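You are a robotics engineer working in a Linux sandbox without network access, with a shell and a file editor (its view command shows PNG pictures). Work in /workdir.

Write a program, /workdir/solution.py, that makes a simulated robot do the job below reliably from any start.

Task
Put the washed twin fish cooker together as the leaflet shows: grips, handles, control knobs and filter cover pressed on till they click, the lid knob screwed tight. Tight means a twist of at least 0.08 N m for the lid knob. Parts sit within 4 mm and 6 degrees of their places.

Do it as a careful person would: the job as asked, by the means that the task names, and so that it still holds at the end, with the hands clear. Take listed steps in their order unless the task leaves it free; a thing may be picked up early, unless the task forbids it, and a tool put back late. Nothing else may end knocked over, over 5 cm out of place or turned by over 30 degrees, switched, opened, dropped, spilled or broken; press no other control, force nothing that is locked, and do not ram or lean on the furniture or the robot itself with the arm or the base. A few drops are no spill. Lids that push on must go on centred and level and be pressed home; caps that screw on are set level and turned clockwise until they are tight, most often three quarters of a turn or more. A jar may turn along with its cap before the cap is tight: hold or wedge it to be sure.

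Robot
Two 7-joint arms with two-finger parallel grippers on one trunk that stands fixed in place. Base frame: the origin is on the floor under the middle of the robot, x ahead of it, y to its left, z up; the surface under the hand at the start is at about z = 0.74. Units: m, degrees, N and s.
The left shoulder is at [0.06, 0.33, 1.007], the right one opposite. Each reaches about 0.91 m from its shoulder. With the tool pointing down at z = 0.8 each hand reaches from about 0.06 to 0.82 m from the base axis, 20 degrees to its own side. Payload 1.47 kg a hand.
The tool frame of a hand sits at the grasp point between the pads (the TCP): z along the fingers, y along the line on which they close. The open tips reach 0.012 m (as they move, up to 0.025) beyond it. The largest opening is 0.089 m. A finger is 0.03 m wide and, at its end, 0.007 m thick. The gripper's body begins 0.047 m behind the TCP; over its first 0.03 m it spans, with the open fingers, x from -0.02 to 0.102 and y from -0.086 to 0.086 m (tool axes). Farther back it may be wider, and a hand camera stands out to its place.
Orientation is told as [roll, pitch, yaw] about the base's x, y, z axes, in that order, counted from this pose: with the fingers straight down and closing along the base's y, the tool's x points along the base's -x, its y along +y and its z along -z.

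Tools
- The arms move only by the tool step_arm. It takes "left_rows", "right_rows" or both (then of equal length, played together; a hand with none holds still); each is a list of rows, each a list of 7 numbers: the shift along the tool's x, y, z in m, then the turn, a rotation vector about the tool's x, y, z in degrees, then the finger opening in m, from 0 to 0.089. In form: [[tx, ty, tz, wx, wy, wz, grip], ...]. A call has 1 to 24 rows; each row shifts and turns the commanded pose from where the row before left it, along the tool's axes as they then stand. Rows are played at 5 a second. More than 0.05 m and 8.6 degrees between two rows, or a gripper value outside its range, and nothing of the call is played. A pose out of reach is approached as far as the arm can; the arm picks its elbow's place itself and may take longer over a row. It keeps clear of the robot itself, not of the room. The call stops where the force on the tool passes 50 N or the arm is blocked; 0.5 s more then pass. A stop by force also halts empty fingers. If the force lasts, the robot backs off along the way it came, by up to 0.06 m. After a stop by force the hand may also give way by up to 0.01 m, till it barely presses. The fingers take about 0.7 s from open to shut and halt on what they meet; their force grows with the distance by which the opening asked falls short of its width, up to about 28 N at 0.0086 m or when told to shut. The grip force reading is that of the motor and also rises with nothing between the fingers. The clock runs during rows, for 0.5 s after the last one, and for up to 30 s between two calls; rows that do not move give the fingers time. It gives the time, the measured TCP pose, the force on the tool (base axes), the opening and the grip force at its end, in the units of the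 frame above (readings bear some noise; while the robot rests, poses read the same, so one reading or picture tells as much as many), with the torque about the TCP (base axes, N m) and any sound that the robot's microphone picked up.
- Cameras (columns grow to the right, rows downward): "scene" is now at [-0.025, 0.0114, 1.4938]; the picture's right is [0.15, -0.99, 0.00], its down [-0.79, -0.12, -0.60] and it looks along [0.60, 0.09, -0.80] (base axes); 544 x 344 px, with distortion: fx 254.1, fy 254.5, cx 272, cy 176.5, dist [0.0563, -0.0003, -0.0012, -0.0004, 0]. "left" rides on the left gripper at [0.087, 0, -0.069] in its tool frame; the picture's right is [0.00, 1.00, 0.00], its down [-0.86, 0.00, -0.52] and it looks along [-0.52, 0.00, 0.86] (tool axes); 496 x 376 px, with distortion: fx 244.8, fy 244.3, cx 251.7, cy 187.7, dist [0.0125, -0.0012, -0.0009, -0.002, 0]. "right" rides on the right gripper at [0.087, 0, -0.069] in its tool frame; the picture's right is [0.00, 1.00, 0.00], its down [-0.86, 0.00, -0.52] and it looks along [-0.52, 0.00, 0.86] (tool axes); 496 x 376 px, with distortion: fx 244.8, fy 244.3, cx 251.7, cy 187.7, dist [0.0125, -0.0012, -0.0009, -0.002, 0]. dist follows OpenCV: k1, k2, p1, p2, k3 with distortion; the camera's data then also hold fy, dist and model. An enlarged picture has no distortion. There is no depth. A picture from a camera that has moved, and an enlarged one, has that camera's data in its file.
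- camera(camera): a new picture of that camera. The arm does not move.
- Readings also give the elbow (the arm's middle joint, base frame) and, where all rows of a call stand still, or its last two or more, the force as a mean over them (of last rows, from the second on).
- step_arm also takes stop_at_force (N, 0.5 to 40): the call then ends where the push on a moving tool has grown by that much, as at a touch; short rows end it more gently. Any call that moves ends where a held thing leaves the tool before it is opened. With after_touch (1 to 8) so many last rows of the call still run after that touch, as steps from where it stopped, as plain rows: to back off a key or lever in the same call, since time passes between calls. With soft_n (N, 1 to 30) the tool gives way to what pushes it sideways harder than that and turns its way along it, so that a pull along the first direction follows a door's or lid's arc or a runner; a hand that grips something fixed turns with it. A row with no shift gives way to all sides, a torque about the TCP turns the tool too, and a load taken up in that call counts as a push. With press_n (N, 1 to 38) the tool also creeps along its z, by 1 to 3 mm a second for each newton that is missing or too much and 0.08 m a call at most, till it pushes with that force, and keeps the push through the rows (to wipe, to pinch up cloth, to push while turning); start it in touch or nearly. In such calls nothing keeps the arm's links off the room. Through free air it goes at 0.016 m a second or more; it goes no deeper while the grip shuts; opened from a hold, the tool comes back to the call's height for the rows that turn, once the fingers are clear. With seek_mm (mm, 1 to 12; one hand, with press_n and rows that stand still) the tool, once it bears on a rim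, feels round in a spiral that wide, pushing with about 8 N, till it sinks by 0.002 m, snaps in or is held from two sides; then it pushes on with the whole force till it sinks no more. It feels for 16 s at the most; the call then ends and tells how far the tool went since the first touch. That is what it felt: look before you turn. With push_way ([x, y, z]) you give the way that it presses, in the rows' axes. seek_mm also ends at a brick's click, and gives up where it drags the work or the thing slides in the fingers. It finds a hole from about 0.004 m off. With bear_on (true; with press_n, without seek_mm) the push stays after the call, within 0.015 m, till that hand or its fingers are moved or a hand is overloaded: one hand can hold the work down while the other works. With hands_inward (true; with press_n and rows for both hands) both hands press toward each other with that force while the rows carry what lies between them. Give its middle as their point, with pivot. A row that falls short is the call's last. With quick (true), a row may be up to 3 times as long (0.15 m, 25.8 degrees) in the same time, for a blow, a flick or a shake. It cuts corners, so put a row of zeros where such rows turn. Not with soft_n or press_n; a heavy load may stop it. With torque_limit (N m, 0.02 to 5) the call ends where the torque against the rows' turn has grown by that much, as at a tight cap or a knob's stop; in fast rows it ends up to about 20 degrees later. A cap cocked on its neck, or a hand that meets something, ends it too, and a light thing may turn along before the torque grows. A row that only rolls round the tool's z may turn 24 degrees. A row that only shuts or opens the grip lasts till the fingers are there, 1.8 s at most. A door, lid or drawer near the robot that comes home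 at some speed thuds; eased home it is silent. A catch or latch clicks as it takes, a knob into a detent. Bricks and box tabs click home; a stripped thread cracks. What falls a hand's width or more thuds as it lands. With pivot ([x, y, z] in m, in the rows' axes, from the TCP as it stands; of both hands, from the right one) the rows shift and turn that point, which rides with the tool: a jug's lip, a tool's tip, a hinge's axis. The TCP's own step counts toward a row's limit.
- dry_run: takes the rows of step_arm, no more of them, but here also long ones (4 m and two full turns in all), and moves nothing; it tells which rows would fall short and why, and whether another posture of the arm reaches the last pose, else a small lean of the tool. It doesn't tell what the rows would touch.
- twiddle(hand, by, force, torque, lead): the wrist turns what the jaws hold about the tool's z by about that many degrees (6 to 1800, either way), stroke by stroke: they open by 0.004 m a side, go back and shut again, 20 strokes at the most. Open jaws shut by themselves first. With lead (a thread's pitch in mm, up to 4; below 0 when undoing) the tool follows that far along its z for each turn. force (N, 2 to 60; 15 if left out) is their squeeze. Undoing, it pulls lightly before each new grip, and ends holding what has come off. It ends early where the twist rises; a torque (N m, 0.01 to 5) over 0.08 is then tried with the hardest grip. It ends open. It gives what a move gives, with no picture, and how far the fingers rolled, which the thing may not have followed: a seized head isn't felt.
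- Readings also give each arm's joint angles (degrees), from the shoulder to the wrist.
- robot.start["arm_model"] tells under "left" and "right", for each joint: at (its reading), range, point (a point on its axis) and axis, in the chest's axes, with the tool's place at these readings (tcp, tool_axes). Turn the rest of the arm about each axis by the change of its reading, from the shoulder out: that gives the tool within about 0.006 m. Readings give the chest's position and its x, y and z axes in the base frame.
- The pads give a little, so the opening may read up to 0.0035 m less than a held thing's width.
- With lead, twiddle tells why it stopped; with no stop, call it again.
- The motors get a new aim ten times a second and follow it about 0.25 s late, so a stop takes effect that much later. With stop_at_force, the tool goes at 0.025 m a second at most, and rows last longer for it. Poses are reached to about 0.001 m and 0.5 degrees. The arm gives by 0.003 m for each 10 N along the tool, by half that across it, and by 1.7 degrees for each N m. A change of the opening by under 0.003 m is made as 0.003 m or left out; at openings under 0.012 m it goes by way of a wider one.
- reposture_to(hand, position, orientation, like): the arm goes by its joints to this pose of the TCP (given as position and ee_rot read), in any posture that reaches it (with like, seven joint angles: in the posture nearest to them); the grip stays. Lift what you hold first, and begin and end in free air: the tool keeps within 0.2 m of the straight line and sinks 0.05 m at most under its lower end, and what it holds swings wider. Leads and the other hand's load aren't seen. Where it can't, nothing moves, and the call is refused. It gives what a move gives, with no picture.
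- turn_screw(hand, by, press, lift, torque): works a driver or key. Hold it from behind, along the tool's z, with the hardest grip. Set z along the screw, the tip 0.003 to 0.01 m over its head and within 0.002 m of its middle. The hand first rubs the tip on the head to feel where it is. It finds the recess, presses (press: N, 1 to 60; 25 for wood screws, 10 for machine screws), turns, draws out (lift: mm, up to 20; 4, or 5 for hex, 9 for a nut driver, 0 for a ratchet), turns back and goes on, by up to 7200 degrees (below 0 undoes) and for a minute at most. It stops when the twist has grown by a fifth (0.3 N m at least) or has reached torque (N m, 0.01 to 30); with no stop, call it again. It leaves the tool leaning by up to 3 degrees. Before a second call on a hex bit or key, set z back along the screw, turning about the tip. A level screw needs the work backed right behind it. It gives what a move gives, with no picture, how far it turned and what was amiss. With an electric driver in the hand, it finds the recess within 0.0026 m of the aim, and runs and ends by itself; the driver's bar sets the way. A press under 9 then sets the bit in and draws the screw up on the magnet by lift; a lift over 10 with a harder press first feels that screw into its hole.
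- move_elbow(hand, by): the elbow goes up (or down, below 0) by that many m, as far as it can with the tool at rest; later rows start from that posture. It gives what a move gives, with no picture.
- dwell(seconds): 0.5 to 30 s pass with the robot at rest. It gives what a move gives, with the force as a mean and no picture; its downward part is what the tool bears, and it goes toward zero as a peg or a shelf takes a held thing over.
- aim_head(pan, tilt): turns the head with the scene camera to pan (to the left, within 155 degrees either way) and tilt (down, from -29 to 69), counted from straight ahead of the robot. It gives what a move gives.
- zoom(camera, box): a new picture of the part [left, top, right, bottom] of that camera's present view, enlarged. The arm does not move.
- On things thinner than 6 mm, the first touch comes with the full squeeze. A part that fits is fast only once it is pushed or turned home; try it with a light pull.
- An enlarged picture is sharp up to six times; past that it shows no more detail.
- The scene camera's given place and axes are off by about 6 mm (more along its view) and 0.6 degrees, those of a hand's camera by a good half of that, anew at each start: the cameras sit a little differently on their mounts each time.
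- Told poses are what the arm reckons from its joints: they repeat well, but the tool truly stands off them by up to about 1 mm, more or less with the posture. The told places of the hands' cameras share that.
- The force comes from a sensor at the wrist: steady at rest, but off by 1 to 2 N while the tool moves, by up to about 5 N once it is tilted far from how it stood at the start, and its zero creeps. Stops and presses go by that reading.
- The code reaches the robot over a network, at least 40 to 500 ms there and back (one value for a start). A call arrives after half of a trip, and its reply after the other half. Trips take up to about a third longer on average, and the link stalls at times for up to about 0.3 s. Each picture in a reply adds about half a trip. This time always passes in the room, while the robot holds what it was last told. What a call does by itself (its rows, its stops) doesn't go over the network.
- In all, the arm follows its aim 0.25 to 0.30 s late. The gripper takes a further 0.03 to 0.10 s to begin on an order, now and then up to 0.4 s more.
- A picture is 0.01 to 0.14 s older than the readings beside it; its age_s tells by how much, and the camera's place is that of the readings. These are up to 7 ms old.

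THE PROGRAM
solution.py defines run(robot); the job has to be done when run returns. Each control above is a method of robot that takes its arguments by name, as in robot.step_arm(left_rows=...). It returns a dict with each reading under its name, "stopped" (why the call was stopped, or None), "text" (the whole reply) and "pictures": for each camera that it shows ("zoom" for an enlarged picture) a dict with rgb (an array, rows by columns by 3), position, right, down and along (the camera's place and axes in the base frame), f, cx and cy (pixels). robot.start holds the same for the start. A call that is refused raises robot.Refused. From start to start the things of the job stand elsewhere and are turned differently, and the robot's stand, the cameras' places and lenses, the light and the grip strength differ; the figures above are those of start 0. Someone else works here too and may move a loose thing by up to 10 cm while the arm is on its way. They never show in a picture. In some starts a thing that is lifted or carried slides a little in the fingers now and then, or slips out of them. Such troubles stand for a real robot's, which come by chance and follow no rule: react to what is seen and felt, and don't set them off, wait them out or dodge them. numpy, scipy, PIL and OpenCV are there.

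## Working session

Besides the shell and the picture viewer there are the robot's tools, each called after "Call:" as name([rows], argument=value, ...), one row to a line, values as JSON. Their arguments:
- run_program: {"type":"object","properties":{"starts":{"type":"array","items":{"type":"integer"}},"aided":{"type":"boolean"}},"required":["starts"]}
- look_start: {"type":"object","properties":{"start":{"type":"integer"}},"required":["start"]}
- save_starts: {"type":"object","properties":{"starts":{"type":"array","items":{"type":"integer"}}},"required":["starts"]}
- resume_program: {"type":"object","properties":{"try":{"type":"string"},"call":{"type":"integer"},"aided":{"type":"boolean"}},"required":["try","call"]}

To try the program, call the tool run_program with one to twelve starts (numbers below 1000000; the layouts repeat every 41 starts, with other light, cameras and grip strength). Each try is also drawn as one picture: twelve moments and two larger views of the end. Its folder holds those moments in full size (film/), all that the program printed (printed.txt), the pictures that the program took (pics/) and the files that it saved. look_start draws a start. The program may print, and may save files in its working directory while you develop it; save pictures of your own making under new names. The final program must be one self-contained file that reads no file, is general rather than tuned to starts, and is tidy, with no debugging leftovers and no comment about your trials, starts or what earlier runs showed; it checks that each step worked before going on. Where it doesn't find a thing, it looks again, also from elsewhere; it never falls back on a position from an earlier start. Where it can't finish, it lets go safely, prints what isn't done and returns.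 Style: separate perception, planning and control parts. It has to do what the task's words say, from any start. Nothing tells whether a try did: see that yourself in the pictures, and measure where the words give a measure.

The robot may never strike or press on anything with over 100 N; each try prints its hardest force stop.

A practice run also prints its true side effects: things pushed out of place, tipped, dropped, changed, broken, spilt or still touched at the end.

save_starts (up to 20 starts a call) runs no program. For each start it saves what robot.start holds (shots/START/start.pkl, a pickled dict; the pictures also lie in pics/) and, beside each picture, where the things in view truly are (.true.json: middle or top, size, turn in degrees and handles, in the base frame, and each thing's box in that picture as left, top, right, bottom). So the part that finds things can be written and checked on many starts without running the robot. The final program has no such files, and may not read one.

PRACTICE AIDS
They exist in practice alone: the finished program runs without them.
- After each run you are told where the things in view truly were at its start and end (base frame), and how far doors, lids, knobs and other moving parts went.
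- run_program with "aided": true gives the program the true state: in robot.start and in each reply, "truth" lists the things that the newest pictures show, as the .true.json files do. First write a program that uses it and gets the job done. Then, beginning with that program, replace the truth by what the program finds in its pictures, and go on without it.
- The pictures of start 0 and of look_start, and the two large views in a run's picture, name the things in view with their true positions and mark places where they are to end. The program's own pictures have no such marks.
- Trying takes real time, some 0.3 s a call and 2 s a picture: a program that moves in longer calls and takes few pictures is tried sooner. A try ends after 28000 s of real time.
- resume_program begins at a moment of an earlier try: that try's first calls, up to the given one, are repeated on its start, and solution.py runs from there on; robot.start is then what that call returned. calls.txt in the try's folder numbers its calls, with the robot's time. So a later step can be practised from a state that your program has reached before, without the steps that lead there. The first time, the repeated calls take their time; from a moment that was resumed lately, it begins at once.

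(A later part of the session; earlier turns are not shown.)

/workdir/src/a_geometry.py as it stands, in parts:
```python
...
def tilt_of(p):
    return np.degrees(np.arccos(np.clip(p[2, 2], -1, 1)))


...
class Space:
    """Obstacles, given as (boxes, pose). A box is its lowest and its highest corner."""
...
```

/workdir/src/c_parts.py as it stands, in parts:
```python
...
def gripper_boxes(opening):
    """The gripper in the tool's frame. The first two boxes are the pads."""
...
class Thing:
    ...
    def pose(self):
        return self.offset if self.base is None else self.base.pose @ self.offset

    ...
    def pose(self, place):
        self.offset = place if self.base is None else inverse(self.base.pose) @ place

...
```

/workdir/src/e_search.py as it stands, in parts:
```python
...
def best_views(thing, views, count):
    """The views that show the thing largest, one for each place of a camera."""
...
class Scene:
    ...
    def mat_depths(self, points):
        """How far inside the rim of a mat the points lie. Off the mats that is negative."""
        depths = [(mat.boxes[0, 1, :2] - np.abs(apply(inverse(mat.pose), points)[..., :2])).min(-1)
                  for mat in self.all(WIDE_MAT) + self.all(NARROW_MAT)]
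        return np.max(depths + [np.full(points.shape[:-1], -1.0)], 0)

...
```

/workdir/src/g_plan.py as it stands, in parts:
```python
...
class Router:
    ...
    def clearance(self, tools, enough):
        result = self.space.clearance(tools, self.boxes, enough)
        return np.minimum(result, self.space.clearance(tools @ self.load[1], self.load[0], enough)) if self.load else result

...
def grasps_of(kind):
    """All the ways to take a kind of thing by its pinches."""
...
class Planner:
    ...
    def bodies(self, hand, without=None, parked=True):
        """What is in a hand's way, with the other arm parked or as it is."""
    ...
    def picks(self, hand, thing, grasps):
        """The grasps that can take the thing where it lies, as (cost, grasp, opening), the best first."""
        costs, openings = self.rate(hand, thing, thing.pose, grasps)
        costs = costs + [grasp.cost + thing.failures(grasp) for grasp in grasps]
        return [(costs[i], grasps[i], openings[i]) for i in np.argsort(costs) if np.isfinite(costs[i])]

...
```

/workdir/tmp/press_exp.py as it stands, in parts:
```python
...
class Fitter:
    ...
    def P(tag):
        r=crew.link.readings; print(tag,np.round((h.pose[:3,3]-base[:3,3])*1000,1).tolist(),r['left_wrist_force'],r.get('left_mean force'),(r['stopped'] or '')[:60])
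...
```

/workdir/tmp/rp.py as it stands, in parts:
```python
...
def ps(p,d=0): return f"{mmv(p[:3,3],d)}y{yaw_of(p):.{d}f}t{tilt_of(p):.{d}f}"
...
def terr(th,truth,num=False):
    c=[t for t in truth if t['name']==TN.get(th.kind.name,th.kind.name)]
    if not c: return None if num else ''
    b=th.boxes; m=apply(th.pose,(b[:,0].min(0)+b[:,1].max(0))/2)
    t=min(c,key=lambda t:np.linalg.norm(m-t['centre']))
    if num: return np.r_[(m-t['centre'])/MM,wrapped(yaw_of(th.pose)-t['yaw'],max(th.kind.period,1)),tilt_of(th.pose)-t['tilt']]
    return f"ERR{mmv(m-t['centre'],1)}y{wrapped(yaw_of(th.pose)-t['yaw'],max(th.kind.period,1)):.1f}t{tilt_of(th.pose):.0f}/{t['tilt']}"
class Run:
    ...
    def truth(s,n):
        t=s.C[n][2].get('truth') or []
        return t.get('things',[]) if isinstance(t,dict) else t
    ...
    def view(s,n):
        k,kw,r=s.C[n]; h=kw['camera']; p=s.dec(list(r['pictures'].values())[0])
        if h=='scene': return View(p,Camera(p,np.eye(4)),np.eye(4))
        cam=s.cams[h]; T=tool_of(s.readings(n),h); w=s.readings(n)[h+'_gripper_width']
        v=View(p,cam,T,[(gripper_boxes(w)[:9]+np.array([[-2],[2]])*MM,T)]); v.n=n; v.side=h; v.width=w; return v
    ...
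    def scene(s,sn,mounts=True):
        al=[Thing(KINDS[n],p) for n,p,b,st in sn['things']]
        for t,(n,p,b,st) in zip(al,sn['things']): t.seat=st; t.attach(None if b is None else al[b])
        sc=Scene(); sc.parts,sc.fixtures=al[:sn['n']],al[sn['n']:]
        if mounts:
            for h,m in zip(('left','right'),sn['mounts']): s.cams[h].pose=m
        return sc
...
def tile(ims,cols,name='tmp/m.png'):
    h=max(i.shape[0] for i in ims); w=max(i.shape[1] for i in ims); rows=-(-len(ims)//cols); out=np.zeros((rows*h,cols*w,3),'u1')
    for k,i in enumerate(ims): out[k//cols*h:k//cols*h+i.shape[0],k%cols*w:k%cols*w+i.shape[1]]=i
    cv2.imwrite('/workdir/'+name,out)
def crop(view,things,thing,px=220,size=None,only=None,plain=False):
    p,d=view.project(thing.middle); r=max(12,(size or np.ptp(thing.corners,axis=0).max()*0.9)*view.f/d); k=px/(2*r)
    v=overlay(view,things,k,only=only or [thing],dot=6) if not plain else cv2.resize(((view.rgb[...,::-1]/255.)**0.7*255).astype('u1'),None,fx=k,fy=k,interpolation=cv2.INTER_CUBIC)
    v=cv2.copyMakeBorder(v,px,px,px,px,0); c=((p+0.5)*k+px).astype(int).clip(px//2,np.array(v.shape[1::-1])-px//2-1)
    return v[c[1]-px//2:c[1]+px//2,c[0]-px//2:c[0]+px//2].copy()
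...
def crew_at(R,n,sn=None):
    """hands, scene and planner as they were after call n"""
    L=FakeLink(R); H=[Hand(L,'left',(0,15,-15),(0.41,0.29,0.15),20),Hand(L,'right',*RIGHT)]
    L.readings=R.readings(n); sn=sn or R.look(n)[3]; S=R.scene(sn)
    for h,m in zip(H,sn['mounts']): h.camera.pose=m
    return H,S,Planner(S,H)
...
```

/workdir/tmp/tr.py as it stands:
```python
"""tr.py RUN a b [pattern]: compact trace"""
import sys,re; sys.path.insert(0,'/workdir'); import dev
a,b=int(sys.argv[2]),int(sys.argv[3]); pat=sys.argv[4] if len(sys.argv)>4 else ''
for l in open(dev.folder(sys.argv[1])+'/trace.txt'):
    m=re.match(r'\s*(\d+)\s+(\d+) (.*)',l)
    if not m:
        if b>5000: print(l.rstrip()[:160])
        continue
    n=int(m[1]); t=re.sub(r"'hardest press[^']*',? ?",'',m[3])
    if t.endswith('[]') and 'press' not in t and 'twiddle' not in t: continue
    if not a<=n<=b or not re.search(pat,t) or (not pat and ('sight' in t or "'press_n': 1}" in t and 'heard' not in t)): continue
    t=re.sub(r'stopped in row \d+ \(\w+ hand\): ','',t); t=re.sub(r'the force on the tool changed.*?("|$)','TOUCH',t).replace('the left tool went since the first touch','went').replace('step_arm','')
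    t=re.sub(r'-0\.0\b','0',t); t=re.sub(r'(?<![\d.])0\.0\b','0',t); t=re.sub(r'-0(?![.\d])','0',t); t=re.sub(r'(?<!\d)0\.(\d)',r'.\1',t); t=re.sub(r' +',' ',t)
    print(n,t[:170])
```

```bash
cd /workdir/tmp; python tr.py 038_start140 670 760 | head -30; echo; python tr.py 038_start166 580 640 | head -24; cat rp.py
```

```text
674  measure charcoal filter .93 (477 -75 748)y-180t0 (.8 -.4 .1)[0 0 .4] ERR(1 0 0)y0t0/0
674  measure charcoal filter .93 (477 -75 748)y-180t0 (-.3 -.1 -.4)[.1 1.0 0] ERR(1 0 0)y0t0/0
677  gripped 41.3 26.9 [-1.2, -.6, .6]
677  skim len .32/.28 .7s
678 STRESS charcoal filter (477 -75 767)y-180t0
680 SETBACK stress: the held thing left the tool
686  gauge housing .71 (-.3 .1 0)[0 0 0]ERR(1 -1 1)y0t0/0
686  gauge pot .66 (-.1 -.1 0)[0 0 0]ERR(0 -1 0)y0t0/0 due (-.9 -.2 0)[0 0 .2]
686  gauge basket .57 (-.2 0 0)[0 0 0]ERR(1 0 0)y0t0/0 due (-.3 .6 0)[0 0 .1]
686  gauge basket .67 (0 0 0)[0 0 0]ERR(0 0 0)y0t0/0 due (1.0 -.5 0)[0 0 .1]
686  gauge lid .82 (-.3 0 0)[0 0 0]ERR(0 -1 0)y0t0/0 due (.3 -.4 0)[0 0 .1]
696  HUNT .16 charcoal filter .85 (571 -16 748)y-60t6 ERR(1 0 3)y0t6/172 4s
710  HUNT .03 charcoal filter .92 (571 -17 745)y-60t8 ERR(0 0 0)y0t8/172 11s
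710 SETBACK no hand can take the charcoal filter where it lies
716  gauge housing .73 (0 0 0)[0 0 .1]ERR(1 -1 0)y0t0/0
716  gauge pot .69 (0 .2 0)[0 0 0]ERR(0 0 0)y0t0/0 due (-1.1 -.1 0)[0 0 .2]
716  gauge basket .56 (0 -.1 0)[0 0 0]ERR(1 0 0)y0t0/0 due (-.2 .6 0)[0 0 .1]
716  gauge basket .64 (.1 .1 0)[0 0 0]ERR(1 0 0)y0t0/0 due (1.0 -.4 0)[0 0 0]
716  gauge lid .82 (-.1 -.1 0)[0 0 0]ERR(0 -1 -1)y0t0/0 due (.2 -.4 0)[0 0 .1]
730  HUNT .16 charcoal filter .79 (571 -17 745)y-60t7 ERR(1 -1 0)y0t7/172 7s
745  HUNT .03 charcoal filter .93 (571 -17 746)y-60t8 ERR(1 -1 1)y0t8/172 10s
745 SETBACK no hand can take the charcoal filter where it lies
750  gauge housing .72 (.1 0 0)[0 0 0]ERR(1 -1 1)y0t0/0
750  gauge pot .63 (.4 -.1 0)[0 0 0]ERR(1 0 0)y0t0/0 due (-1.1 .3 0)[0 0 .2]
750  gauge basket .60 (0 .1 0)[0 0 0]ERR(1 0 0)y0t0/0 due (-.3 .6 0)[0 0 .1]
750  gauge basket .67 (0 -.1 0)[0 0 0]ERR(1 0 0)y0t0/0 due (1.1 -.4 0)[0 0 .1]
750  gauge lid .82 (-.3 -.1 0)[0 0 0]ERR(0 -1 0)y0t0/0 due (.4 -.3 0)[0 0 0]

581  measure grease filter .78 (525 1 748)y90t0 (.2 .9 .4)[0 0 .5] ERR(0 1 0)y0t0/0
581  measure grease filter .78 (525 1 748)y90t0 (-.2 .4 -1.4)[1.3 .4 0] ERR(0 1 0)y0t0/0
584  gripped 41.3 27.3 [.4, .1, .4]
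584  skim len .27/.27 2.6s
585 STRESS grease filter (526 2 813)y91t0
586  > (592.4 121.4 965.0) F [.1, .2, .7] w 52.8 ['heard: thud']
587 SETBACK stress: the held thing left the tool
593  gauge housing .70 (0 0 0)[0 0 .1]ERR(0 0 1)y-1t0/0
593  gauge pot .81 (.2 0 0)[0 0 .1]ERR(2 0 0)y0t0/0 due (-3.1 -.4 0)[0 0 -.1]
593  gauge basket .69 (0 .1 0)[0 0 0]ERR(2 0 0)y1t0/0 due (.8 -.2 0)[0 0 -.6]
593  gauge basket .75 (-.1 .2 0)[0 0 0]ERR(0 0 0)y0t0/0 due (.6 -.7 0)[0 0 -.5]
593  gauge lid .89 (-.1 0 0)[0 0 0]ERR(1 0 0)y0t0/0 due (-.9 .2 .1)[0 0 -.1]
603  HUNT .16 grease filter .76 (567 87 743)y-147t0 ERR(1 -1 -1)y0t0/169 12s
617  HUNT .03 grease filter .76 (568 87 743)y-147t10 ERR(2 0 -2)y0t10/169 15s
617 SETBACK no hand can take the grease filter where it lies
623  gauge housing .70 (-.1 -.2 0)[0 0 0]ERR(0 -1 1)y-1t0/0
623  gauge pot .80 (-.1 -.1 0)[0 0 0]ERR(2 0 0)y0t0/0 due (-3.0 -.3 0)[0 0 -.1]
623  gauge basket .69 (0 -.1 0)[0 0 0]ERR(2 -1 0)y1t0/0 due (.8 -.2 0)[0 0 -.6]
623  gauge basket .75 (-.1 0 0)[0 0 0]ERR(0 0 0)y0t0/0 due (.7 -.6 0)[0 0 -.6]
623  gauge lid .89 (.1 0 0)[0 0 0]ERR(1 0 0)y0t0/0 due (-.8 .3 0)[0 0 -.1]
637  HUNT .16 grease filter .72 (567 88 743)y-147t0 ERR(1 0 -1)y0t0/169 8s
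"""replay helpers: views of a run by call number, snapshots, overlays"""
import sys,time,json,glob,pickle; sys.path.insert(0,'/workdir'); sys.path.insert(0,'/workdir/tmp')
import dev
exec(dev.source('h'))
KINDS={k.name:k for k in PARTS+[TABLE,WIDE_MAT,NARROW_MAT,LEAFLET,WALL,UNSEEN,STAND]}
TN={'housing':'fish cooker housing','pot':'enamel oil pot','heater':'heater unit','guard':'element guard','basket':'small fry basket','lid':'fish cooker lid','red knob':'red heat knob','white knob':'white timer knob','handle':'basket handle'}
def tool_of(st,h): return pose(st[h+'_position'],Rotation.from_euler('xyz',st[h+'_ee_rot'],degrees=True).as_matrix())@DOWN
def mmv(v,d=1): return '('+' '.join(f'{x/MM:.{d}f}' for x in v)+')'
def ps(p,d=0): return f"{mmv(p[:3,3],d)}y{yaw_of(p):.{d}f}t{tilt_of(p):.{d}f}"
def dv(a,b,frame=None):
    d=difference(a,b); R=np.eye(3) if frame is None else frame[:3,:3].T
    return mmv(R@d[:3])+'['+' '.join(f'{x:.1f}' for x in np.degrees(R@d[3:]))+']'
def start_truth(n):
    out=[]
    for f in sorted(glob.glob(f'/workdir/shots/{n%41}/pics/*.true.json')): out+=json.load(open(f))['things']
    return out
def terr(th,truth,num=False):
    c=[t for t in truth if t['name']==TN.get(th.kind.name,th.kind.name)]
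    if not c: return None if num else ''
    b=th.boxes; m=apply(th.pose,(b[:,0].min(0)+b[:,1].max(0))/2)
    t=min(c,key=lambda t:np.linalg.norm(m-t['centre']))
    if num: return np.r_[(m-t['centre'])/MM,wrapped(yaw_of(th.pose)-t['yaw'],max(th.kind.period,1)),tilt_of(th.pose)-t['tilt']]
    return f"ERR{mmv(m-t['centre'],1)}y{wrapped(yaw_of(th.pose)-t['yaw'],max(th.kind.period,1)):.1f}t{tilt_of(th.pose):.0f}/{t['tilt']}"
class Run:
    def __init__(s,run,origin=None):
        s.dir=dev.folder(run); s.C=dev.calls(run,False); s.start=int(s.dir.split('start')[-1].split('_')[0])
        st=(dev.calls(origin,False) if origin else s.C)[0][2]; P={k:s.dec(p) for k,p in st['pictures'].items()}
        s.cams={h:Camera(P[h],tool_of(st,h)) for h in('left','right')}; s.first=P; s.looks=[]
        for c in s.cams.values(): c.told=c.pose
        try:
            with open(s.dir+'/looks.pkl','rb') as f:
                while True: s.looks.append(pickle.load(f))
        except (EOFError,FileNotFoundError): pass
    def dec(s,p): return {**p,'rgb':cv2.imdecode(p['png'],1)}
    def readings(s,n):
        while 'left_position' not in s.C[n][2]: n-=1
        return s.C[n][2]
    def truth(s,n):
        t=s.C[n][2].get('truth') or []
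        return t.get('things',[]) if isinstance(t,dict) else t
    def pics(s,a=0,b=10**9,side=None): return [n for n,(k,kw,r) in enumerate(s.C) if k in('camera','zoom') and a<=n<=b and kw['camera']!='scene' and side in(None,kw['camera'])]
    def view(s,n):
        k,kw,r=s.C[n]; h=kw['camera']; p=s.dec(list(r['pictures'].values())[0])
        if h=='scene': return View(p,Camera(p,np.eye(4)),np.eye(4))
        cam=s.cams[h]; T=tool_of(s.readings(n),h); w=s.readings(n)[h+'_gripper_width']
        v=View(p,cam,T,[(gripper_boxes(w)[:9]+np.array([[-2],[2]])*MM,T)]); v.n=n; v.side=h; v.width=w; return v
    def state(s,k): return pickle.load(open(f'{s.dir}/state_{k}.pkl','rb'))
    def scene(s,sn,mounts=True):
        al=[Thing(KINDS[n],p) for n,p,b,st in sn['things']]
        for t,(n,p,b,st) in zip(al,sn['things']): t.seat=st; t.attach(None if b is None else al[b])
        sc=Scene(); sc.parts,sc.fixtures=al[:sn['n']],al[sn['n']:]
        if mounts:
            for h,m in zip(('left','right'),sn['mounts']): s.cams[h].pose=m
        return sc
    def look(s,n): return [l for l in s.looks if l[1]<=n][-1]
def overlay(view,things,scale=1,gamma=0.7,reach=1.0,only=None,dot=5):
    im=((view.rgb[...,::-1]/255.)**gamma*255).astype('u1')
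    if scale!=1: im=cv2.resize(im,None,fx=scale,fy=scale,interpolation=cv2.INTER_CUBIC)
    im=np.ascontiguousarray(im)
    for t in only or things:
        e=Edges(t,view,things)
        if len(e.local)<1: continue
        pts,g,o,tr=e.measure(reach*MM)
        for p,k in zip(view.project(pts)[0],tr):
            q=(p+0.5)*scale-0.5; cv2.circle(im,(int(q[0]*8),int(q[1]*8)),dot,(0,255,0) if k>0.3 else (0,0,255),-1,cv2.LINE_AA,3)
    return im
def tile(ims,cols,name='tmp/m.png'):
    h=max(i.shape[0] for i in ims); w=max(i.shape[1] for i in ims); rows=-(-len(ims)//cols); out=np.zeros((rows*h,cols*w,3),'u1')
    for k,i in enumerate(ims): out[k//cols*h:k//cols*h+i.shape[0],k%cols*w:k%cols*w+i.shape[1]]=i
    cv2.imwrite('/workdir/'+name,out)
def crop(view,things,thing,px=220,size=None,only=None,plain=False):
    p,d=view.project(thing.middle); r=max(12,(size or np.ptp(thing.corners,axis=0).max()*0.9)*view.f/d); k=px/(2*r)
    v=overlay(view,things,k,only=only or [thing],dot=6) if not plain else cv2.resize(((view.rgb[...,::-1]/255.)**0.7*255).astype('u1'),None,fx=k,fy=k,interpolation=cv2.INTER_CUBIC)
    v=cv2.copyMakeBorder(v,px,px,px,px,0); c=((p+0.5)*k+px).astype(int).clip(px//2,np.array(v.shape[1::-1])-px//2-1)
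    return v[c[1]-px//2:c[1]+px//2,c[0]-px//2:c[0]+px//2].copy()
def survey_views(R):
    end=[int(l.split()[0]) for l in open(R.dir+'/trace.txt') if 'mount left' in l][0]
    return [R.view(n) for n in R.pics(0,end)]
def first_state(R): return R.state(0 if glob.glob(R.dir+'/state_0.pkl') else 'end')
class FakeLink:
    def __init__(s,R): s.readings={**R.C[0][2],'pictures':R.first}
def crew_at(R,n,sn=None):
    """hands, scene and planner as they were after call n"""
    L=FakeLink(R); H=[Hand(L,'left',(0,15,-15),(0.41,0.29,0.15),20),Hand(L,'right',*RIGHT)]
    L.readings=R.readings(n); sn=sn or R.look(n)[3]; S=R.scene(sn)
    for h,m in zip(H,sn['mounts']): h.camera.pose=m
    return H,S,Planner(S,H)
RIGHT=((30,44,17),(0.44,0.09,0.55),90)
```

```bash
cd /workdir/tmp; cat > v2.py <<'EOF'
"""v2.py RUN:call:kind ... : overlay crops of the last views before a call"""
from rp import *
ims=[]
for a in sys.argv[1:]:
    r,n,kind,*z=a.split(':'); R=Run(r); n=int(n); tag,_,vs,sn=[l for l in R.looks if l[1]<=n and (len(z)<2 or z[1] in l[0])][-1]; S=R.scene(sn)
    V=[R.view(v[0]) for v in vs if v[0]]
    c=[t for t in S.parts if t.kind.name.startswith(kind)]; t=min(c,key=lambda t:(t.base is not None,np.linalg.norm(t.middle-V[-1].eye)))
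    V=best_views(t,V,2); print(a,tag,ps(t.pose),terr(t,R.truth(n)))
    size=float(z[0]) if z else 0.08
    for v in V[:1]: ims.append(crop(v,S.parts,t,300,size,plain=True))
    for v in V[-1:]: ims.append(crop(v,S.parts,t,300,size))
tile(ims,4)
EOF
python tr.py 038_start135 620 870 | grep -v gauge | head -40; python v2.py 038_start140:710:charcoal 038_start166:617:grease 038_start135:660:handle:0.11:hunt 038_start139:966:guard:0.16:hunt
```

```text
620  measure handle .87 (767 -113 748)y0t0 (-1.2 .2 .3)[0 0 -.2] ERR(0 0 0)y0t0/0
622  gripped 25.6 28.1 [-.9, .8, -.2]
622  skim len .65/.40 .9s
624  > (622.5 -114.0 815.7) F [-.7, .9, -1.0] w 0 ['the held thing left the tool; the commanded pose is now the measured one']
624 SETBACK the right hand was the held thing left the tool; the commanded pose is now the measured one
645  twins 3 (668 -136 755)y84t90 -> (668 -136 755)y84t90 ERR(0 0 3)y174t90/90
645  HUNT .16 handle .63 (668 -136 755)y84t90 ERR(0 0 3)y174t90/90 62s
660  twins 3 (667 -136 756)y10t90 -> (667 -136 756)y10t90 ERR(-1 -1 4)y100t90/90
660  HUNT .03 handle .51 (667 -136 756)y10t90 ERR(-1 -1 4)y100t90/90 37s
677  twins 4 (667 -136 756)y10t90 -> (667 -136 756)y10t90 ERR(-1 -1 4)y100t90/90
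677  plan right pass hold (29 -30 9)y90t90 tilt 0 open 38/16 to (480 0 1077)y-55t60 .9s
684  twins 1 (668 -135 766)y131t90 -> (668 -135 766)y131t90 ERR(0 1 14)y-139t90/90
684  HUNT .12 handle .63 (668 -135 766)y131t90 ERR(0 1 14)y-139t90/90 30s
684  plan right pass hold (21 -30 9)y90t90 tilt 0 open 38/16 to (480 0 1077)y-134t79 1.0s
687  twins 1 (668 -136 765)y128t90 -> (668 -136 765)y128t90 ERR(0 -1 13)y-142t90/90
687  HUNT .12 handle .62 (668 -136 765)y128t90 ERR(0 -1 13)y-142t90/90 22s
691 SETBACK the fingers missed the handle
711  twins 3 (686 -135 753)y47t90 -> (686 -135 753)y47t90 ERR(0 0 1)y137t90/90
711  HUNT .16 handle .63 (686 -135 753)y47t90 ERR(0 0 1)y137t90/90 50s
726  twins 3 (686 -135 754)y66t89 -> (686 -135 754)y66t89 ERR(0 -1 2)y156t89/90
726  HUNT .03 handle .64 (686 -135 754)y66t89 ERR(0 -1 2)y156t89/90 57s
742  twins 4 (686 -135 754)y66t89 -> (686 -135 754)y66t89 ERR(0 -1 2)y156t89/90
742  plan right pass hold (25 -26 9)y-80t90 tilt 11 open 28/16 to (480 0 1077)y-136t74 4.3s
749  twins 1 (686 -137 764)y87t90 -> (686 -137 764)y87t90 ERR(0 -2 12)y177t90/90
749  HUNT .12 handle .77 (686 -137 764)y87t90 ERR(0 -2 12)y177t90/90 15s
749  plan right pass hold (13 -31 9)y-95t90 tilt 5 open 28/16 to (480 0 1077)y-134t82 2.8s
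752  twins 1 (686 -138 764)y88t90 -> (686 -138 764)y88t90 ERR(0 -3 12)y178t90/90
752  HUNT .12 handle .74 (686 -138 764)y88t90 ERR(0 -3 12)y178t90/90 26s
755  gripped 18.0 28.3 [-.7, .3, -.2]
755  skim None 3.3s
759  load .66 (0 0 0)[0 0 -.1] ERR(-8 -9 -3)y1t82/82
772 SETBACK the fingers missed the handle
772  skim None 3.3s
778  load .71 (3.6 .3 4.6)[.2 1.6 0] ERR(0 -1 10)y9t90/90
780  > (677.6 -166.9 793.1) F [-1.5, .4, .5] w 18.0 ["TOUCH]
802  twins 3 (664 -134 761)y-179t155 -> (664 -134 761)y-179t155 ERR(-1 0 4)y0t155/180
802  HUNT .16 handle .69 (664 -134 761)y-179t155 ERR(-1 0 4)y0t155/180 28s
817  twins 3 (661 -135 763)y-179t180 -> (661 -135 763)y-179t180 ERR(0 -1 5)y0t180/180
817  HUNT .03 handle .61 (661 -135 763)y-179t180 ERR(0 -1 5)y0t180/180 17s
834  twins 4 (661 -135 763)y-179t180 -> (661 -135 763)y-179t180 ERR(0 -1 5)y0t180/180
038_start140:710:charcoal hunt charcoal filter (571 -17 745)y-60t8 ERR(0.5 -0.4 0.4)y-0.1t8/172
038_start166:617:grease hunt grease filter (568 87 743)y-147t10 ERR(1.8 0.1 -2.0)y0.3t10/169
038_start135:660:handle:0.11:hunt hunt handle (667 -136 756)y10t90 ERR(-0.7 -0.9 3.9)y100.4t90/90
038_start139:966:guard:0.16:hunt hunt guard (408 67 738)y88t2 ERR(-2.1 -22.9 -39.4)y-0.7t2/23
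```

View /workdir/tmp/m.png

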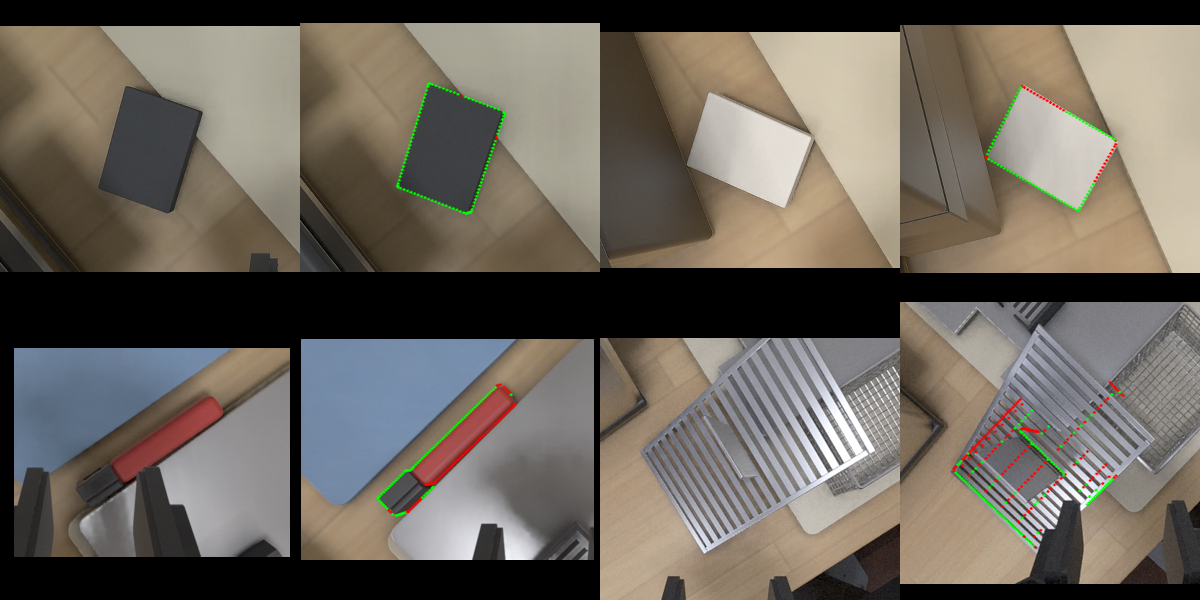

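```bash
cd /workdir/tmp; cat > w3.py <<'EOF'
from rp import *
def why(r,n,kind):
    R=Run(r); H,S,P=crew_at(R,n); c=[t for t in S.parts if t.kind.name.startswith(kind) and t.base is None]; t=c[0] if len(c)==1 else max(c,key=lambda t:tilt_of(t.pose))
    print(r,ps(t.pose),'bottom',round(t.bottom,4),'matdepth',np.round(S.mat_depths(t.corners).max()*1e3))
    G=grasps_of(t.kind)
    for h in H:
        pk=P.picks(h,t,G); print(' ',h.side,len(G),len(pk),[(round(c,1),ps(g.hold),round(o*1e3)) for c,g,o in pk[:2]])
        tools=t.pose@np.array([g.hold for g in G]); ok=np.degrees(np.arccos(-tools[:,2,2].clip(-1,1)))<76
        sp=Space(P.bodies(h,t)); gaps=np.array([sp.clearance(tl,gripper_boxes(g.width+0.005),0.01)[0] if o else -1 for tl,g,o in zip(tools,G,ok)])
        b=np.argsort(-gaps)[:3]; print('   best gaps',[(round(gaps[i]*1e3,1),ps(G[i].hold),round(G[i].width*1e3)) for i in b])
    return H,S,P,t
if __name__=='__main__':
    for a in sys.argv[1:]:
        r,n,k=a.split(':'); why(r,int(n),k)
EOF
python w3.py 038_start140:710:charcoal 038_start166:617:grease 038_start135:864:handle; python tr.py 038_start165 430 700 | grep -v "gauge [hp]" | head -40
```

```text
038_start140 (571 -17 745)y-60t8 bottom 0.7404 matdepth 11.0
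  left 2048 0 []
   best gaps [(np.float64(1.1), '(24 0 26)y-0t160', 41), (np.float64(0.3), '(20 0 27)y-0t170', 41), (np.float64(0.3), '(20 0 25)y-0t170', 41)]
  right 2048 0 []
   best gaps [(np.float64(-1.3), '(28 0 25)y-0t150', 41), (np.float64(-2.7), '(30 5 22)y-0t139', 42), (np.float64(-3.1), '(27 0 23)y-0t150', 41)]
038_start166 (568 87 743)y-147t10 bottom 0.7378 matdepth 2.0
  left 2048 0 []
   best gaps [(np.float64(-0.5), '(24 0 26)y-0t160', 41), (np.float64(-1.9), '(18 5 27)y-0t167', 42), (np.float64(-2.4), '(23 0 24)y-0t160', 41)]
  right 2048 0 []
   best gaps [(np.float64(-2.8), '(28 0 25)y-0t150', 41), (np.float64(-4.6), '(27 0 23)y-0t150', 41), (np.float64(-4.9), '(31 0 22)y-0t140', 41)]
038_start135 (662 -162 740)y-179t0 bottom 0.7399 matdepth -0.0
  left 4506 0 []
   best gaps [(np.float64(-2.0), '(-6 45 38)y-90t168', 28), (np.float64(-2.0), '(-6 45 38)y90t168', 28), (np.float64(-3.3), '(-6 43 37)y90t167', 28)]
  right 4506 0 []
   best gaps [(np.float64(-2.0), '(-6 45 38)y-90t168', 28), (np.float64(-2.0), '(-6 45 38)y90t168', 28), (np.float64(-3.3), '(-6 43 37)y90t167', 28)]
434  measure basket .48 (275 -82 748)y0t0 (1.2 .4 -.3)[-.1 -.1 -.5] ERR(0 0 0)y0t0/0
437  gripped 24.0 28.0 [0, -.1, .9]
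437  skim len .74/.57 1.3s
439 STRESS basket (519 -125 803)y116t0
440  > (625.4 62.2 1054.4) F [-.3, -.3, -.3] w 35.2 ['heard: thud']
441 SETBACK stress: the held thing left the tool
446  gauge guard .63 (0 -.2 0)[0 0 0]ERR(1 0 0)y0t0/0 due (-1.4 -.3 0)[0 0 -.1]
457  HUNT .16 basket .00 (588 14 742)y143t0 ERR(-50 -15 -6)y-4t0/10 52s
486  HUNT .6 basket .00 (588 11 742)y143t0 ERR(-50 -19 -6)y-4t0/10 130s
500  HUNT .03 basket .34 (640 33 760)y149t0 ERR(0 5 12)y2t0/10 38s
500  plan left stage hold (0 -52 99)y90t160 tilt 20 open 29/24 to (300 125 740)y180t0 3.8s
506  measure basket .26 (649 39 747)y149t6 (9.4 6.3 -13.8)[-5.5 1.5 -.9] ERR(11 15 -4)y2t6/10
506  measure basket .62 (635 20 752)y147t10 (.2 0 -.1)[-.7 .1 -.2] ERR(0 -1 1)y0t10/10
506  plan left stage hold (0 -50 91)y90t150 tilt 20 open 29/24 to (300 125 740)y180t0 2.7s
509  HUNT .12 basket .44 (633 10 758)y-38t6 ERR(-31 -47 9)y175t6/10 14s
509  plan left stage hold (0 -61 88)y-90t180 tilt 6 open 46/24 to (300 150 740)y0t0 4.4s
515  HUNT .12 basket .36 (640 -101 771)y-3t3 ERR(-12 -161 24)y-150t3/10 10s
515  plan left FINAL hold (0 -59 90)y-90t175 tilt 5 open 46/24 to (628 229 789)y161t0 1.6s
520  measure basket .57 (275 -301 748)y0t0 (-.9 2.2 0)[-.1 0 0] ERR(-1 1 0)y0t0/0
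523  gripped 24.0 28.2 [.5, -.2, .7]
523  skim len .76/.75 1.4s
527  load .57 (0 0 0)[0 0 0] ERR(0 -1 0)y1t0/0
530  load .49 (0 0 0)[0 0 0] ERR(-1 -1 -1)y1t0/0
531  > (648.0 285.8 879.1) F [-.1, -.3, .6] w 24.0 ["TOUCH]
531  landed True (.2 0 0)[.1 -.1 -.1]
538  gauge guard .62 (.1 -.3 0)[0 0 -.1]ERR(1 0 0)y0t0/0 due (-1.5 0 0)[0 0 -.2]
538  gauge basket .59 (0 1.3 0)[0 0 -.5]ERR(0 1 0)y0t0/0 due (.4 -1.2 0)[0 0 -.5]
538  sits True .60 (0 .1 0)[0 0 0]
538 STEP 9 basket real 1722s
538  plan left FINAL hold (0 -57 94)y-90t170 tilt 13 open 46/24 to (528 264 789)y161t0 7.4s
543  measure basket .12 (640 -97 771)y-3t3 (.6 3.6 -.2)[-.1 -.1 .2] ERR(-11 -157 23)y-150t3/10
543  measure basket .56 (540 -255 748)y-90t0 (1.1 .5 6.6)[.7 -.1 -.2] ERR(-127 -299 0)y123t0/10
543  plan left FINAL hold (0 -62 86)y90t175 tilt 5 open 46/24 to (528 264 789)y161t0 3.8s
548  measure basket .02 (539 -253 748)y-93t0 (-.7 1.5 0)[0 0 -2.7] ERR(-128 -296 0)y120t0/10
548  measure basket .49 (237 -255 748)y-180t0 (-6.2 -4.0 7.5)[.2 .2 -.1] ERR(-412 -281 0)y33t0/10
548  plan left FINAL hold (0 -61 88)y90t180 tilt 0 open 46/24 to (528 264 789)y161t0 2.9s
553  measure basket .12 (240 -256 748)y179t0 (2.5 -.8 0)[0 0 -1.2] ERR(-409 -282 0)y32t0/10
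553  measure basket .44 (387 -187 742)y89t3 (1.7 .3 -1.1)[-.2 -.7 0] ERR(-244 -229 -6)y-58t3/10
553  plan left FINAL hold (0 -61 88)y-90t180 tilt 3 open 46/24 to (528 264 789)y161t0 2.8s
558  measure basket .21 (382 -189 748)y90t0 (-5.2 -1.9 6.3)[2.8 .6 1.1] ERR(-248 -233 0)y-57t0/10
```

```bash
cd /workdir; cat src/d_vision.py | sed -n '/^def showing_edges/,$p'; sed -n '/^def basket_shape/,/^def /p' src/c_parts.py | head -30
```

```text
def showing_edges(shape, eye):
    """The edge points that show from an eye in the shape's frame: rows, places, outward directions, shades."""
    to_eye = unit(eye - shape.rows[:, :3])
    along, a, b = ((shape.rows[:, i:i + 3] * to_eye).sum(1) for i in (3, 6, 9))
    shown = ((a > 0) != (b > 0)) | ((shape.rows[:, 14] > 0) & (np.minimum(a, b) > 0.15))
    shown &= np.abs(along) < 0.97
    rows, inner = shape.rows[shown], (np.minimum(a, b) > 0)[shown, None]
    face_a, face_b = rows[:, 6:9], rows[:, 9:12]
    across = unit(np.cross(rows[:, 3:6], to_eye[shown]))
    across *= np.sign(dot(across, face_a + np.where(inner, -face_b, face_b)))
    points = rows[:, :3] + rows[:, 12:13] * np.where(inner, unit(face_a + face_b), across)
    shades = np.where((inner & (dot(face_a, face_b) < 0.9))[:, 0], 0, rows[:, 13])
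    unrounded = rows[:, :3] + 1.42 * rows[:, 12:13] * unit(face_a + face_b)
    keep = ~hidden(unrounded + 0.4 * MM * across, eye, shape.boxes, 0.3 * MM)
    return rows[keep], points[keep], across[keep], shades[keep]


class Edges:
    """The edge points of a thing that a view should show."""

    def __init__(self, thing, view, others):
        self.thing, self.view, place = thing, view, thing.pose
        rows, points, across, shades = showing_edges(thing.kind.shape, apply(inverse(place), view.eye))
        keep = view.shows(apply(place, points), [other for other in others if other is not thing])
        self.local, self.along, self.across, self.shades = points[keep], rows[keep, 3:6], across[keep], shades[keep]

    def measure(self, reach):
        """Looks across each point for the picture's edge, within the reach.

        Returns the points, their gradients, the edges' offsets and how much each is to be trusted.
        """
        view, place = self.view, self.thing.pose
        points = apply(place, self.local)
        pixels, depths = view.project(points)
        along, outward = (view.project(apply(place, self.local + 1e-4 * way))[0] - pixels
                          for way in (self.along, self.across))
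        along = unit(along)
        normals = along[:, ::-1] * (1, -1)
        normals *= np.sign(dot(normals, outward))
        scale = view.f / depths
        reaches = np.clip(reach * scale, 1.6, 40)[:, None]
        steps = np.arange(-np.ceil(reaches.max()) - 2, np.ceil(reaches.max()) + 3)
        line = pixels[:, None] + steps[:, None] * normals[:, None]
        colours = np.array([view.sample(view.smooth, line + k * along[:, None]) for k in (-1.5, 0, 1.5)])
        before, on, after = colours - colours.mean(3, keepdims=True) * (self.shades == SHINY)[:, None, None]
        profile = (before + on + after) / 3
        slope, askew = (profile[:, 2:] - profile[:, :-2]) / 2, (after - before)[:, 1:-1] / 3
        strength = np.sqrt((slope ** 2).mean(2))
        straight = ramp(np.sqrt((askew ** 2).mean(2)) / (strength + 1e-3), 0.8, 0.35)[:, 1:-1]
        strength *= np.where(slope.mean(2) * self.shades[:, None] < -0.3 * strength, 0.2, 1.0)
        left, middle, right, steps = strength[:, :-2], strength[:, 1:-1], strength[:, 2:], steps[2:-2]
        near = steps / reaches
        merit = np.sqrt(middle) * np.exp(-0.7 * near ** 2) * straight
        merit *= (middle >= left) & (middle > right) & (np.abs(near) <= 1)
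        best = (np.arange(len(merit)), merit.argmax(1))
        bend = np.minimum(left[best] - 2 * middle[best] + right[best], -1e-6)
        offsets = steps[best[1]] + np.clip((left[best] - right[best]) / (2 * bend), -0.5, 0.5)
        trust = (merit[best] > 0) * straight[best] * ramp(middle[best], 0.8, 3.5)
        trust *= ramp((offsets / reaches[:, 0]) ** 2, 1, 0) ** 2
        noise = 3 * np.hypot(0.5, 0.3 * MM * scale)
        return points, view.gradient(pixels, normals) / (depths * noise)[:, None], offsets / noise, trust


def doubt(across, up, tilt, spin):
    """How far a pose may be off: sideways and up in mm, in tilt and spin in degrees. As an information matrix."""
    return np.diag(np.r_[np.array([across, across, up]) * MM, np.radians([tilt, tilt, spin])] ** -2.0)


def doubt_at_pads(place, tool, width, shifts, turns):
    """The doubt of a pose, given in mm and degrees along the tool's axes for the point between the pads."""
    pads = apply(tool, (0, 0, tip_reach(width) - 0.008)) - place[:3, 3]
    to_tool = block_diag(tool[:3, :3].T, tool[:3, :3].T)
    to_tool[:3, 3:] = tool[:3, :3].T @ np.cross(np.eye(3), pads).T
    return to_tool.T @ np.diag(np.r_[np.array(shifts) * MM, np.radians(turns)] ** -2.0) @ to_tool


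VAST, WIDE, NARROW = (12, 10, 8, 6, 4, 3, 2, 1.5, 1), (6, 5, 4, 3, 2, 1.5, 1, 1), (2.5, 2, 1.5, 1, 1)


def fit(doubts, views, things, reaches):
    """Moves the keys of doubts till the edges of the things meet those in the views.

    A key is a camera, or a thing that moves with what is fixed to it. Returns the share of each thing's edges that was found.
    """
    columns = {item: np.arange(6 * i, 6 * i + 6) for i, item in enumerate([*doubts, *views])}
    prior = block_diag(*doubts.values(), *[doubt(0.5, 0.5, 0.07, 0.07)] * len(views))
    starts, state = {item: item.pose for item in doubts}, np.zeros(len(prior))
    movers = [item for item in doubts if isinstance(item, Thing)]
    for number, reach in enumerate(reaches):
        if number % 3 == 0:
            sights = [(bearer, Edges(rider, view, things)) for rider in dict.fromkeys([*movers, *things])
                      if (bearer := rider.borne_by(movers, True)) for view in views]
            sights = [(thing, edges) for thing, edges in sights if len(edges.local) > 3]
        matrix, vector, found = prior.copy(), -prior @ state, {thing: [np.zeros(4)] for thing in movers}
        for thing, edges in sights:
            view = edges.view
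            points, gradients, offsets, trust = edges.measure(reach * MM)
            by_view = -np.c_[gradients, np.cross(points - view.eye, gradients)]
            blocks = {thing: np.c_[gradients, np.cross(points - thing.pose[:3, 3], gradients)], view: by_view}
            if view.camera in doubts:
                blocks[view.camera] = (by_view.reshape(-1, 3) @ view.carrier[:3, :3]).reshape(-1, 6)
            jacobian, index = np.hstack(list(blocks.values())), np.concatenate([columns[item] for item in blocks])
            matrix[np.ix_(index, index)] += jacobian.T @ (jacobian * trust[:, None])
            vector[index] += jacobian.T @ (offsets * trust)
            found[thing].append(trust)
        state += np.linalg.solve(matrix, vector)
        for item in doubts:
            item.pose = nudged(starts[item], state[columns[item]])
        for view in views:
            view.place(state[columns[view]])
    for view in views:
        view.place()
    return {thing: np.concatenate(trusts).mean() for thing, trusts in found.items()}


def fit_best(thing, guesses, views, things, credit=lambda place: 1):
    """Fits a thing from each guess (pose, doubt, reaches, handicap) and keeps the best. Returns its share found."""
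    results = []
    for thing.pose, its_doubt, reaches, handicap in guesses:
        share = fit({thing: its_doubt}, views, things, reaches)[thing]
        results.append((share * (1 - handicap) * credit(thing.pose), share, thing.pose))
    _, share, thing.pose = max(results, key=lambda result: result[0])
    return share


def beside(place, distance=4 * MM, count=4):
    """Poses a little to each side, from which a fit can get past a like edge next to the right one."""
    return [place @ pose((*shift, 0)) for shift in circle(distance, count=count)]


def leaning(place, angle=20):
    """The pose leant to each of its sides."""
    return [place @ pose(rotation=turn((*axis, 0), angle)) for axis in circle(1, count=4)]


def calibrate_on_fingers(camera, views):
    """Finds where a hand's camera sits from the open fingers in its views."""
    fingers, views = Thing(FINGERS, np.eye(4)), [view.in_carrier() for view in views]
    doubts = {fingers: doubt(0.01, 0.01, 0.01, 0.01), camera: doubt(4, 4, 0.3, 0.3)}
    told, results = camera.pose, []
    for shift in (0, -5, 5):
        camera.pose = shifted(told, (shift * MM, 0, 0))
        for view in views:
            view.place()
        results.append((fit(doubts, views, [], VAST)[fingers], camera.pose))
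    camera.pose = max(results, key=lambda result: result[0])[1]


def colour_match(thing, views, things):
    """How well the thing's spots show their colours, from 0 to 1."""
    shape, matches = thing.kind.shape, [np.full(1, 0.5)]
    if not len(shape.spots):
        return 1.0
    points = apply(thing.pose, shape.spots)
    for view in views:
        classes = colour_classes(view.sample(view.rgb, view.project(points)[0][None])[0], view.white)
        shown = view.shows(points, [other for other in things if other is not thing])
        matches.append(classes[shown, shape.colours[shown]])
    return np.concatenate(matches).mean()


def showing_through(thing, views, things):
    """The share of the edges that still show although the thing should hide them."""
    others, trusts = [other for other in things if other is not thing], [np.zeros(8 * len(views))]
    for other, view in itertools.product(others, views):
        if Space([(other.hull, other.pose)]).distance(thing.middle) < 0.06:
            edges = Edges(other, view, others)
            behind = ~view.shows(apply(other.pose, edges.local), [thing])
            if behind.any():
                trusts.append(edges.measure(MM)[3][behind])
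    return np.concatenate(trusts).mean() if views else 0.0
def basket_shape():
    s = Shape(3)
    rim, inner = centred(90.3, 130.1, 4), centred(86.3, 126.1, 1)
    s.prism(rim, 56, 59, 0.5)
    s.prism(inner[::-1], 56, 59, 0.5)
    s.walls(rim, inner, 0, 59)
    s.solid(-44, 44, -64, 64, 0, 2)
    s.block(-11.4, 11.4, -101.6, -63.6, 80, 83.4, 0.3)
    s.block(-11.4, 11.4, -66.6, -63.6, 59, 80, 0.3, foot=False)
    s.block(-3.9, 3.9, -94.7, -80.7, 83.4, 93.8, 1, foot=False, crease=True)
    return s


def lid_shape():
```

```bash
cd /workdir/tmp; cat > v3.py <<'EOF'
"""v3.py RUN:call:kind:size ... : overlay crop of the nearest loose thing in the look at that call"""
from rp import *
ims=[]; RR={}
for a in sys.argv[1:]:
    r,n,kind,size=a.split(':'); R=RR.get(r) or RR.setdefault(r,Run(r)); n=int(n); tag,_,vs,sn=[l for l in R.looks if l[1]<=n and kind in l[0]][-1]; S=R.scene(sn)
    V=[R.view(v[0]) for v in vs if v[0]]
    c=[t for t in S.parts if t.kind.name.startswith(kind)]; t=min(c,key=lambda t:(t.base is not None,np.linalg.norm(t.middle-V[-1].eye)))
    V=best_views(t,V,2) or V; print(a,tag,ps(t.pose),terr(t,R.truth(n)))
    ims.append(crop(V[0],S.parts,t,380,float(size)))
tile(ims,3)
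EOF
python v3.py 038_start165:457:basket:0.16 038_start165:506:basket:0.14 038_start165:509:basket:0.14 038_start165:515:basket:0.14 038_start165:543:basket:0.14  038_start165:548:basket:0.14
```

```text
038_start165:457:basket:0.16 hunt basket (588 14 742)y143t0 ERR(-50.4 -15.1 -6.0)y-4.1t0/10
038_start165:506:basket:0.14 measure basket (635 20 752)y147t10 ERR(-0.4 -1.2 0.6)y0.4t10/10
038_start165:509:basket:0.14 hunt basket (633 10 758)y-38t6 ERR(-31.2 -46.6 9.1)y175.2t6/10
038_start165:515:basket:0.14 hunt basket (640 -101 771)y-3t3 ERR(-11.8 -160.5 23.6)y-150.2t3/10
038_start165:543:basket:0.14 measure basket (540 -255 748)y-90t0 ERR(-127.4 -298.9 -0.1)y123.1t0/10
038_start165:548:basket:0.14 measure basket (237 -255 748)y-180t0 ERR(-411.8 -280.9 -0.1)y33.1t0/10
```

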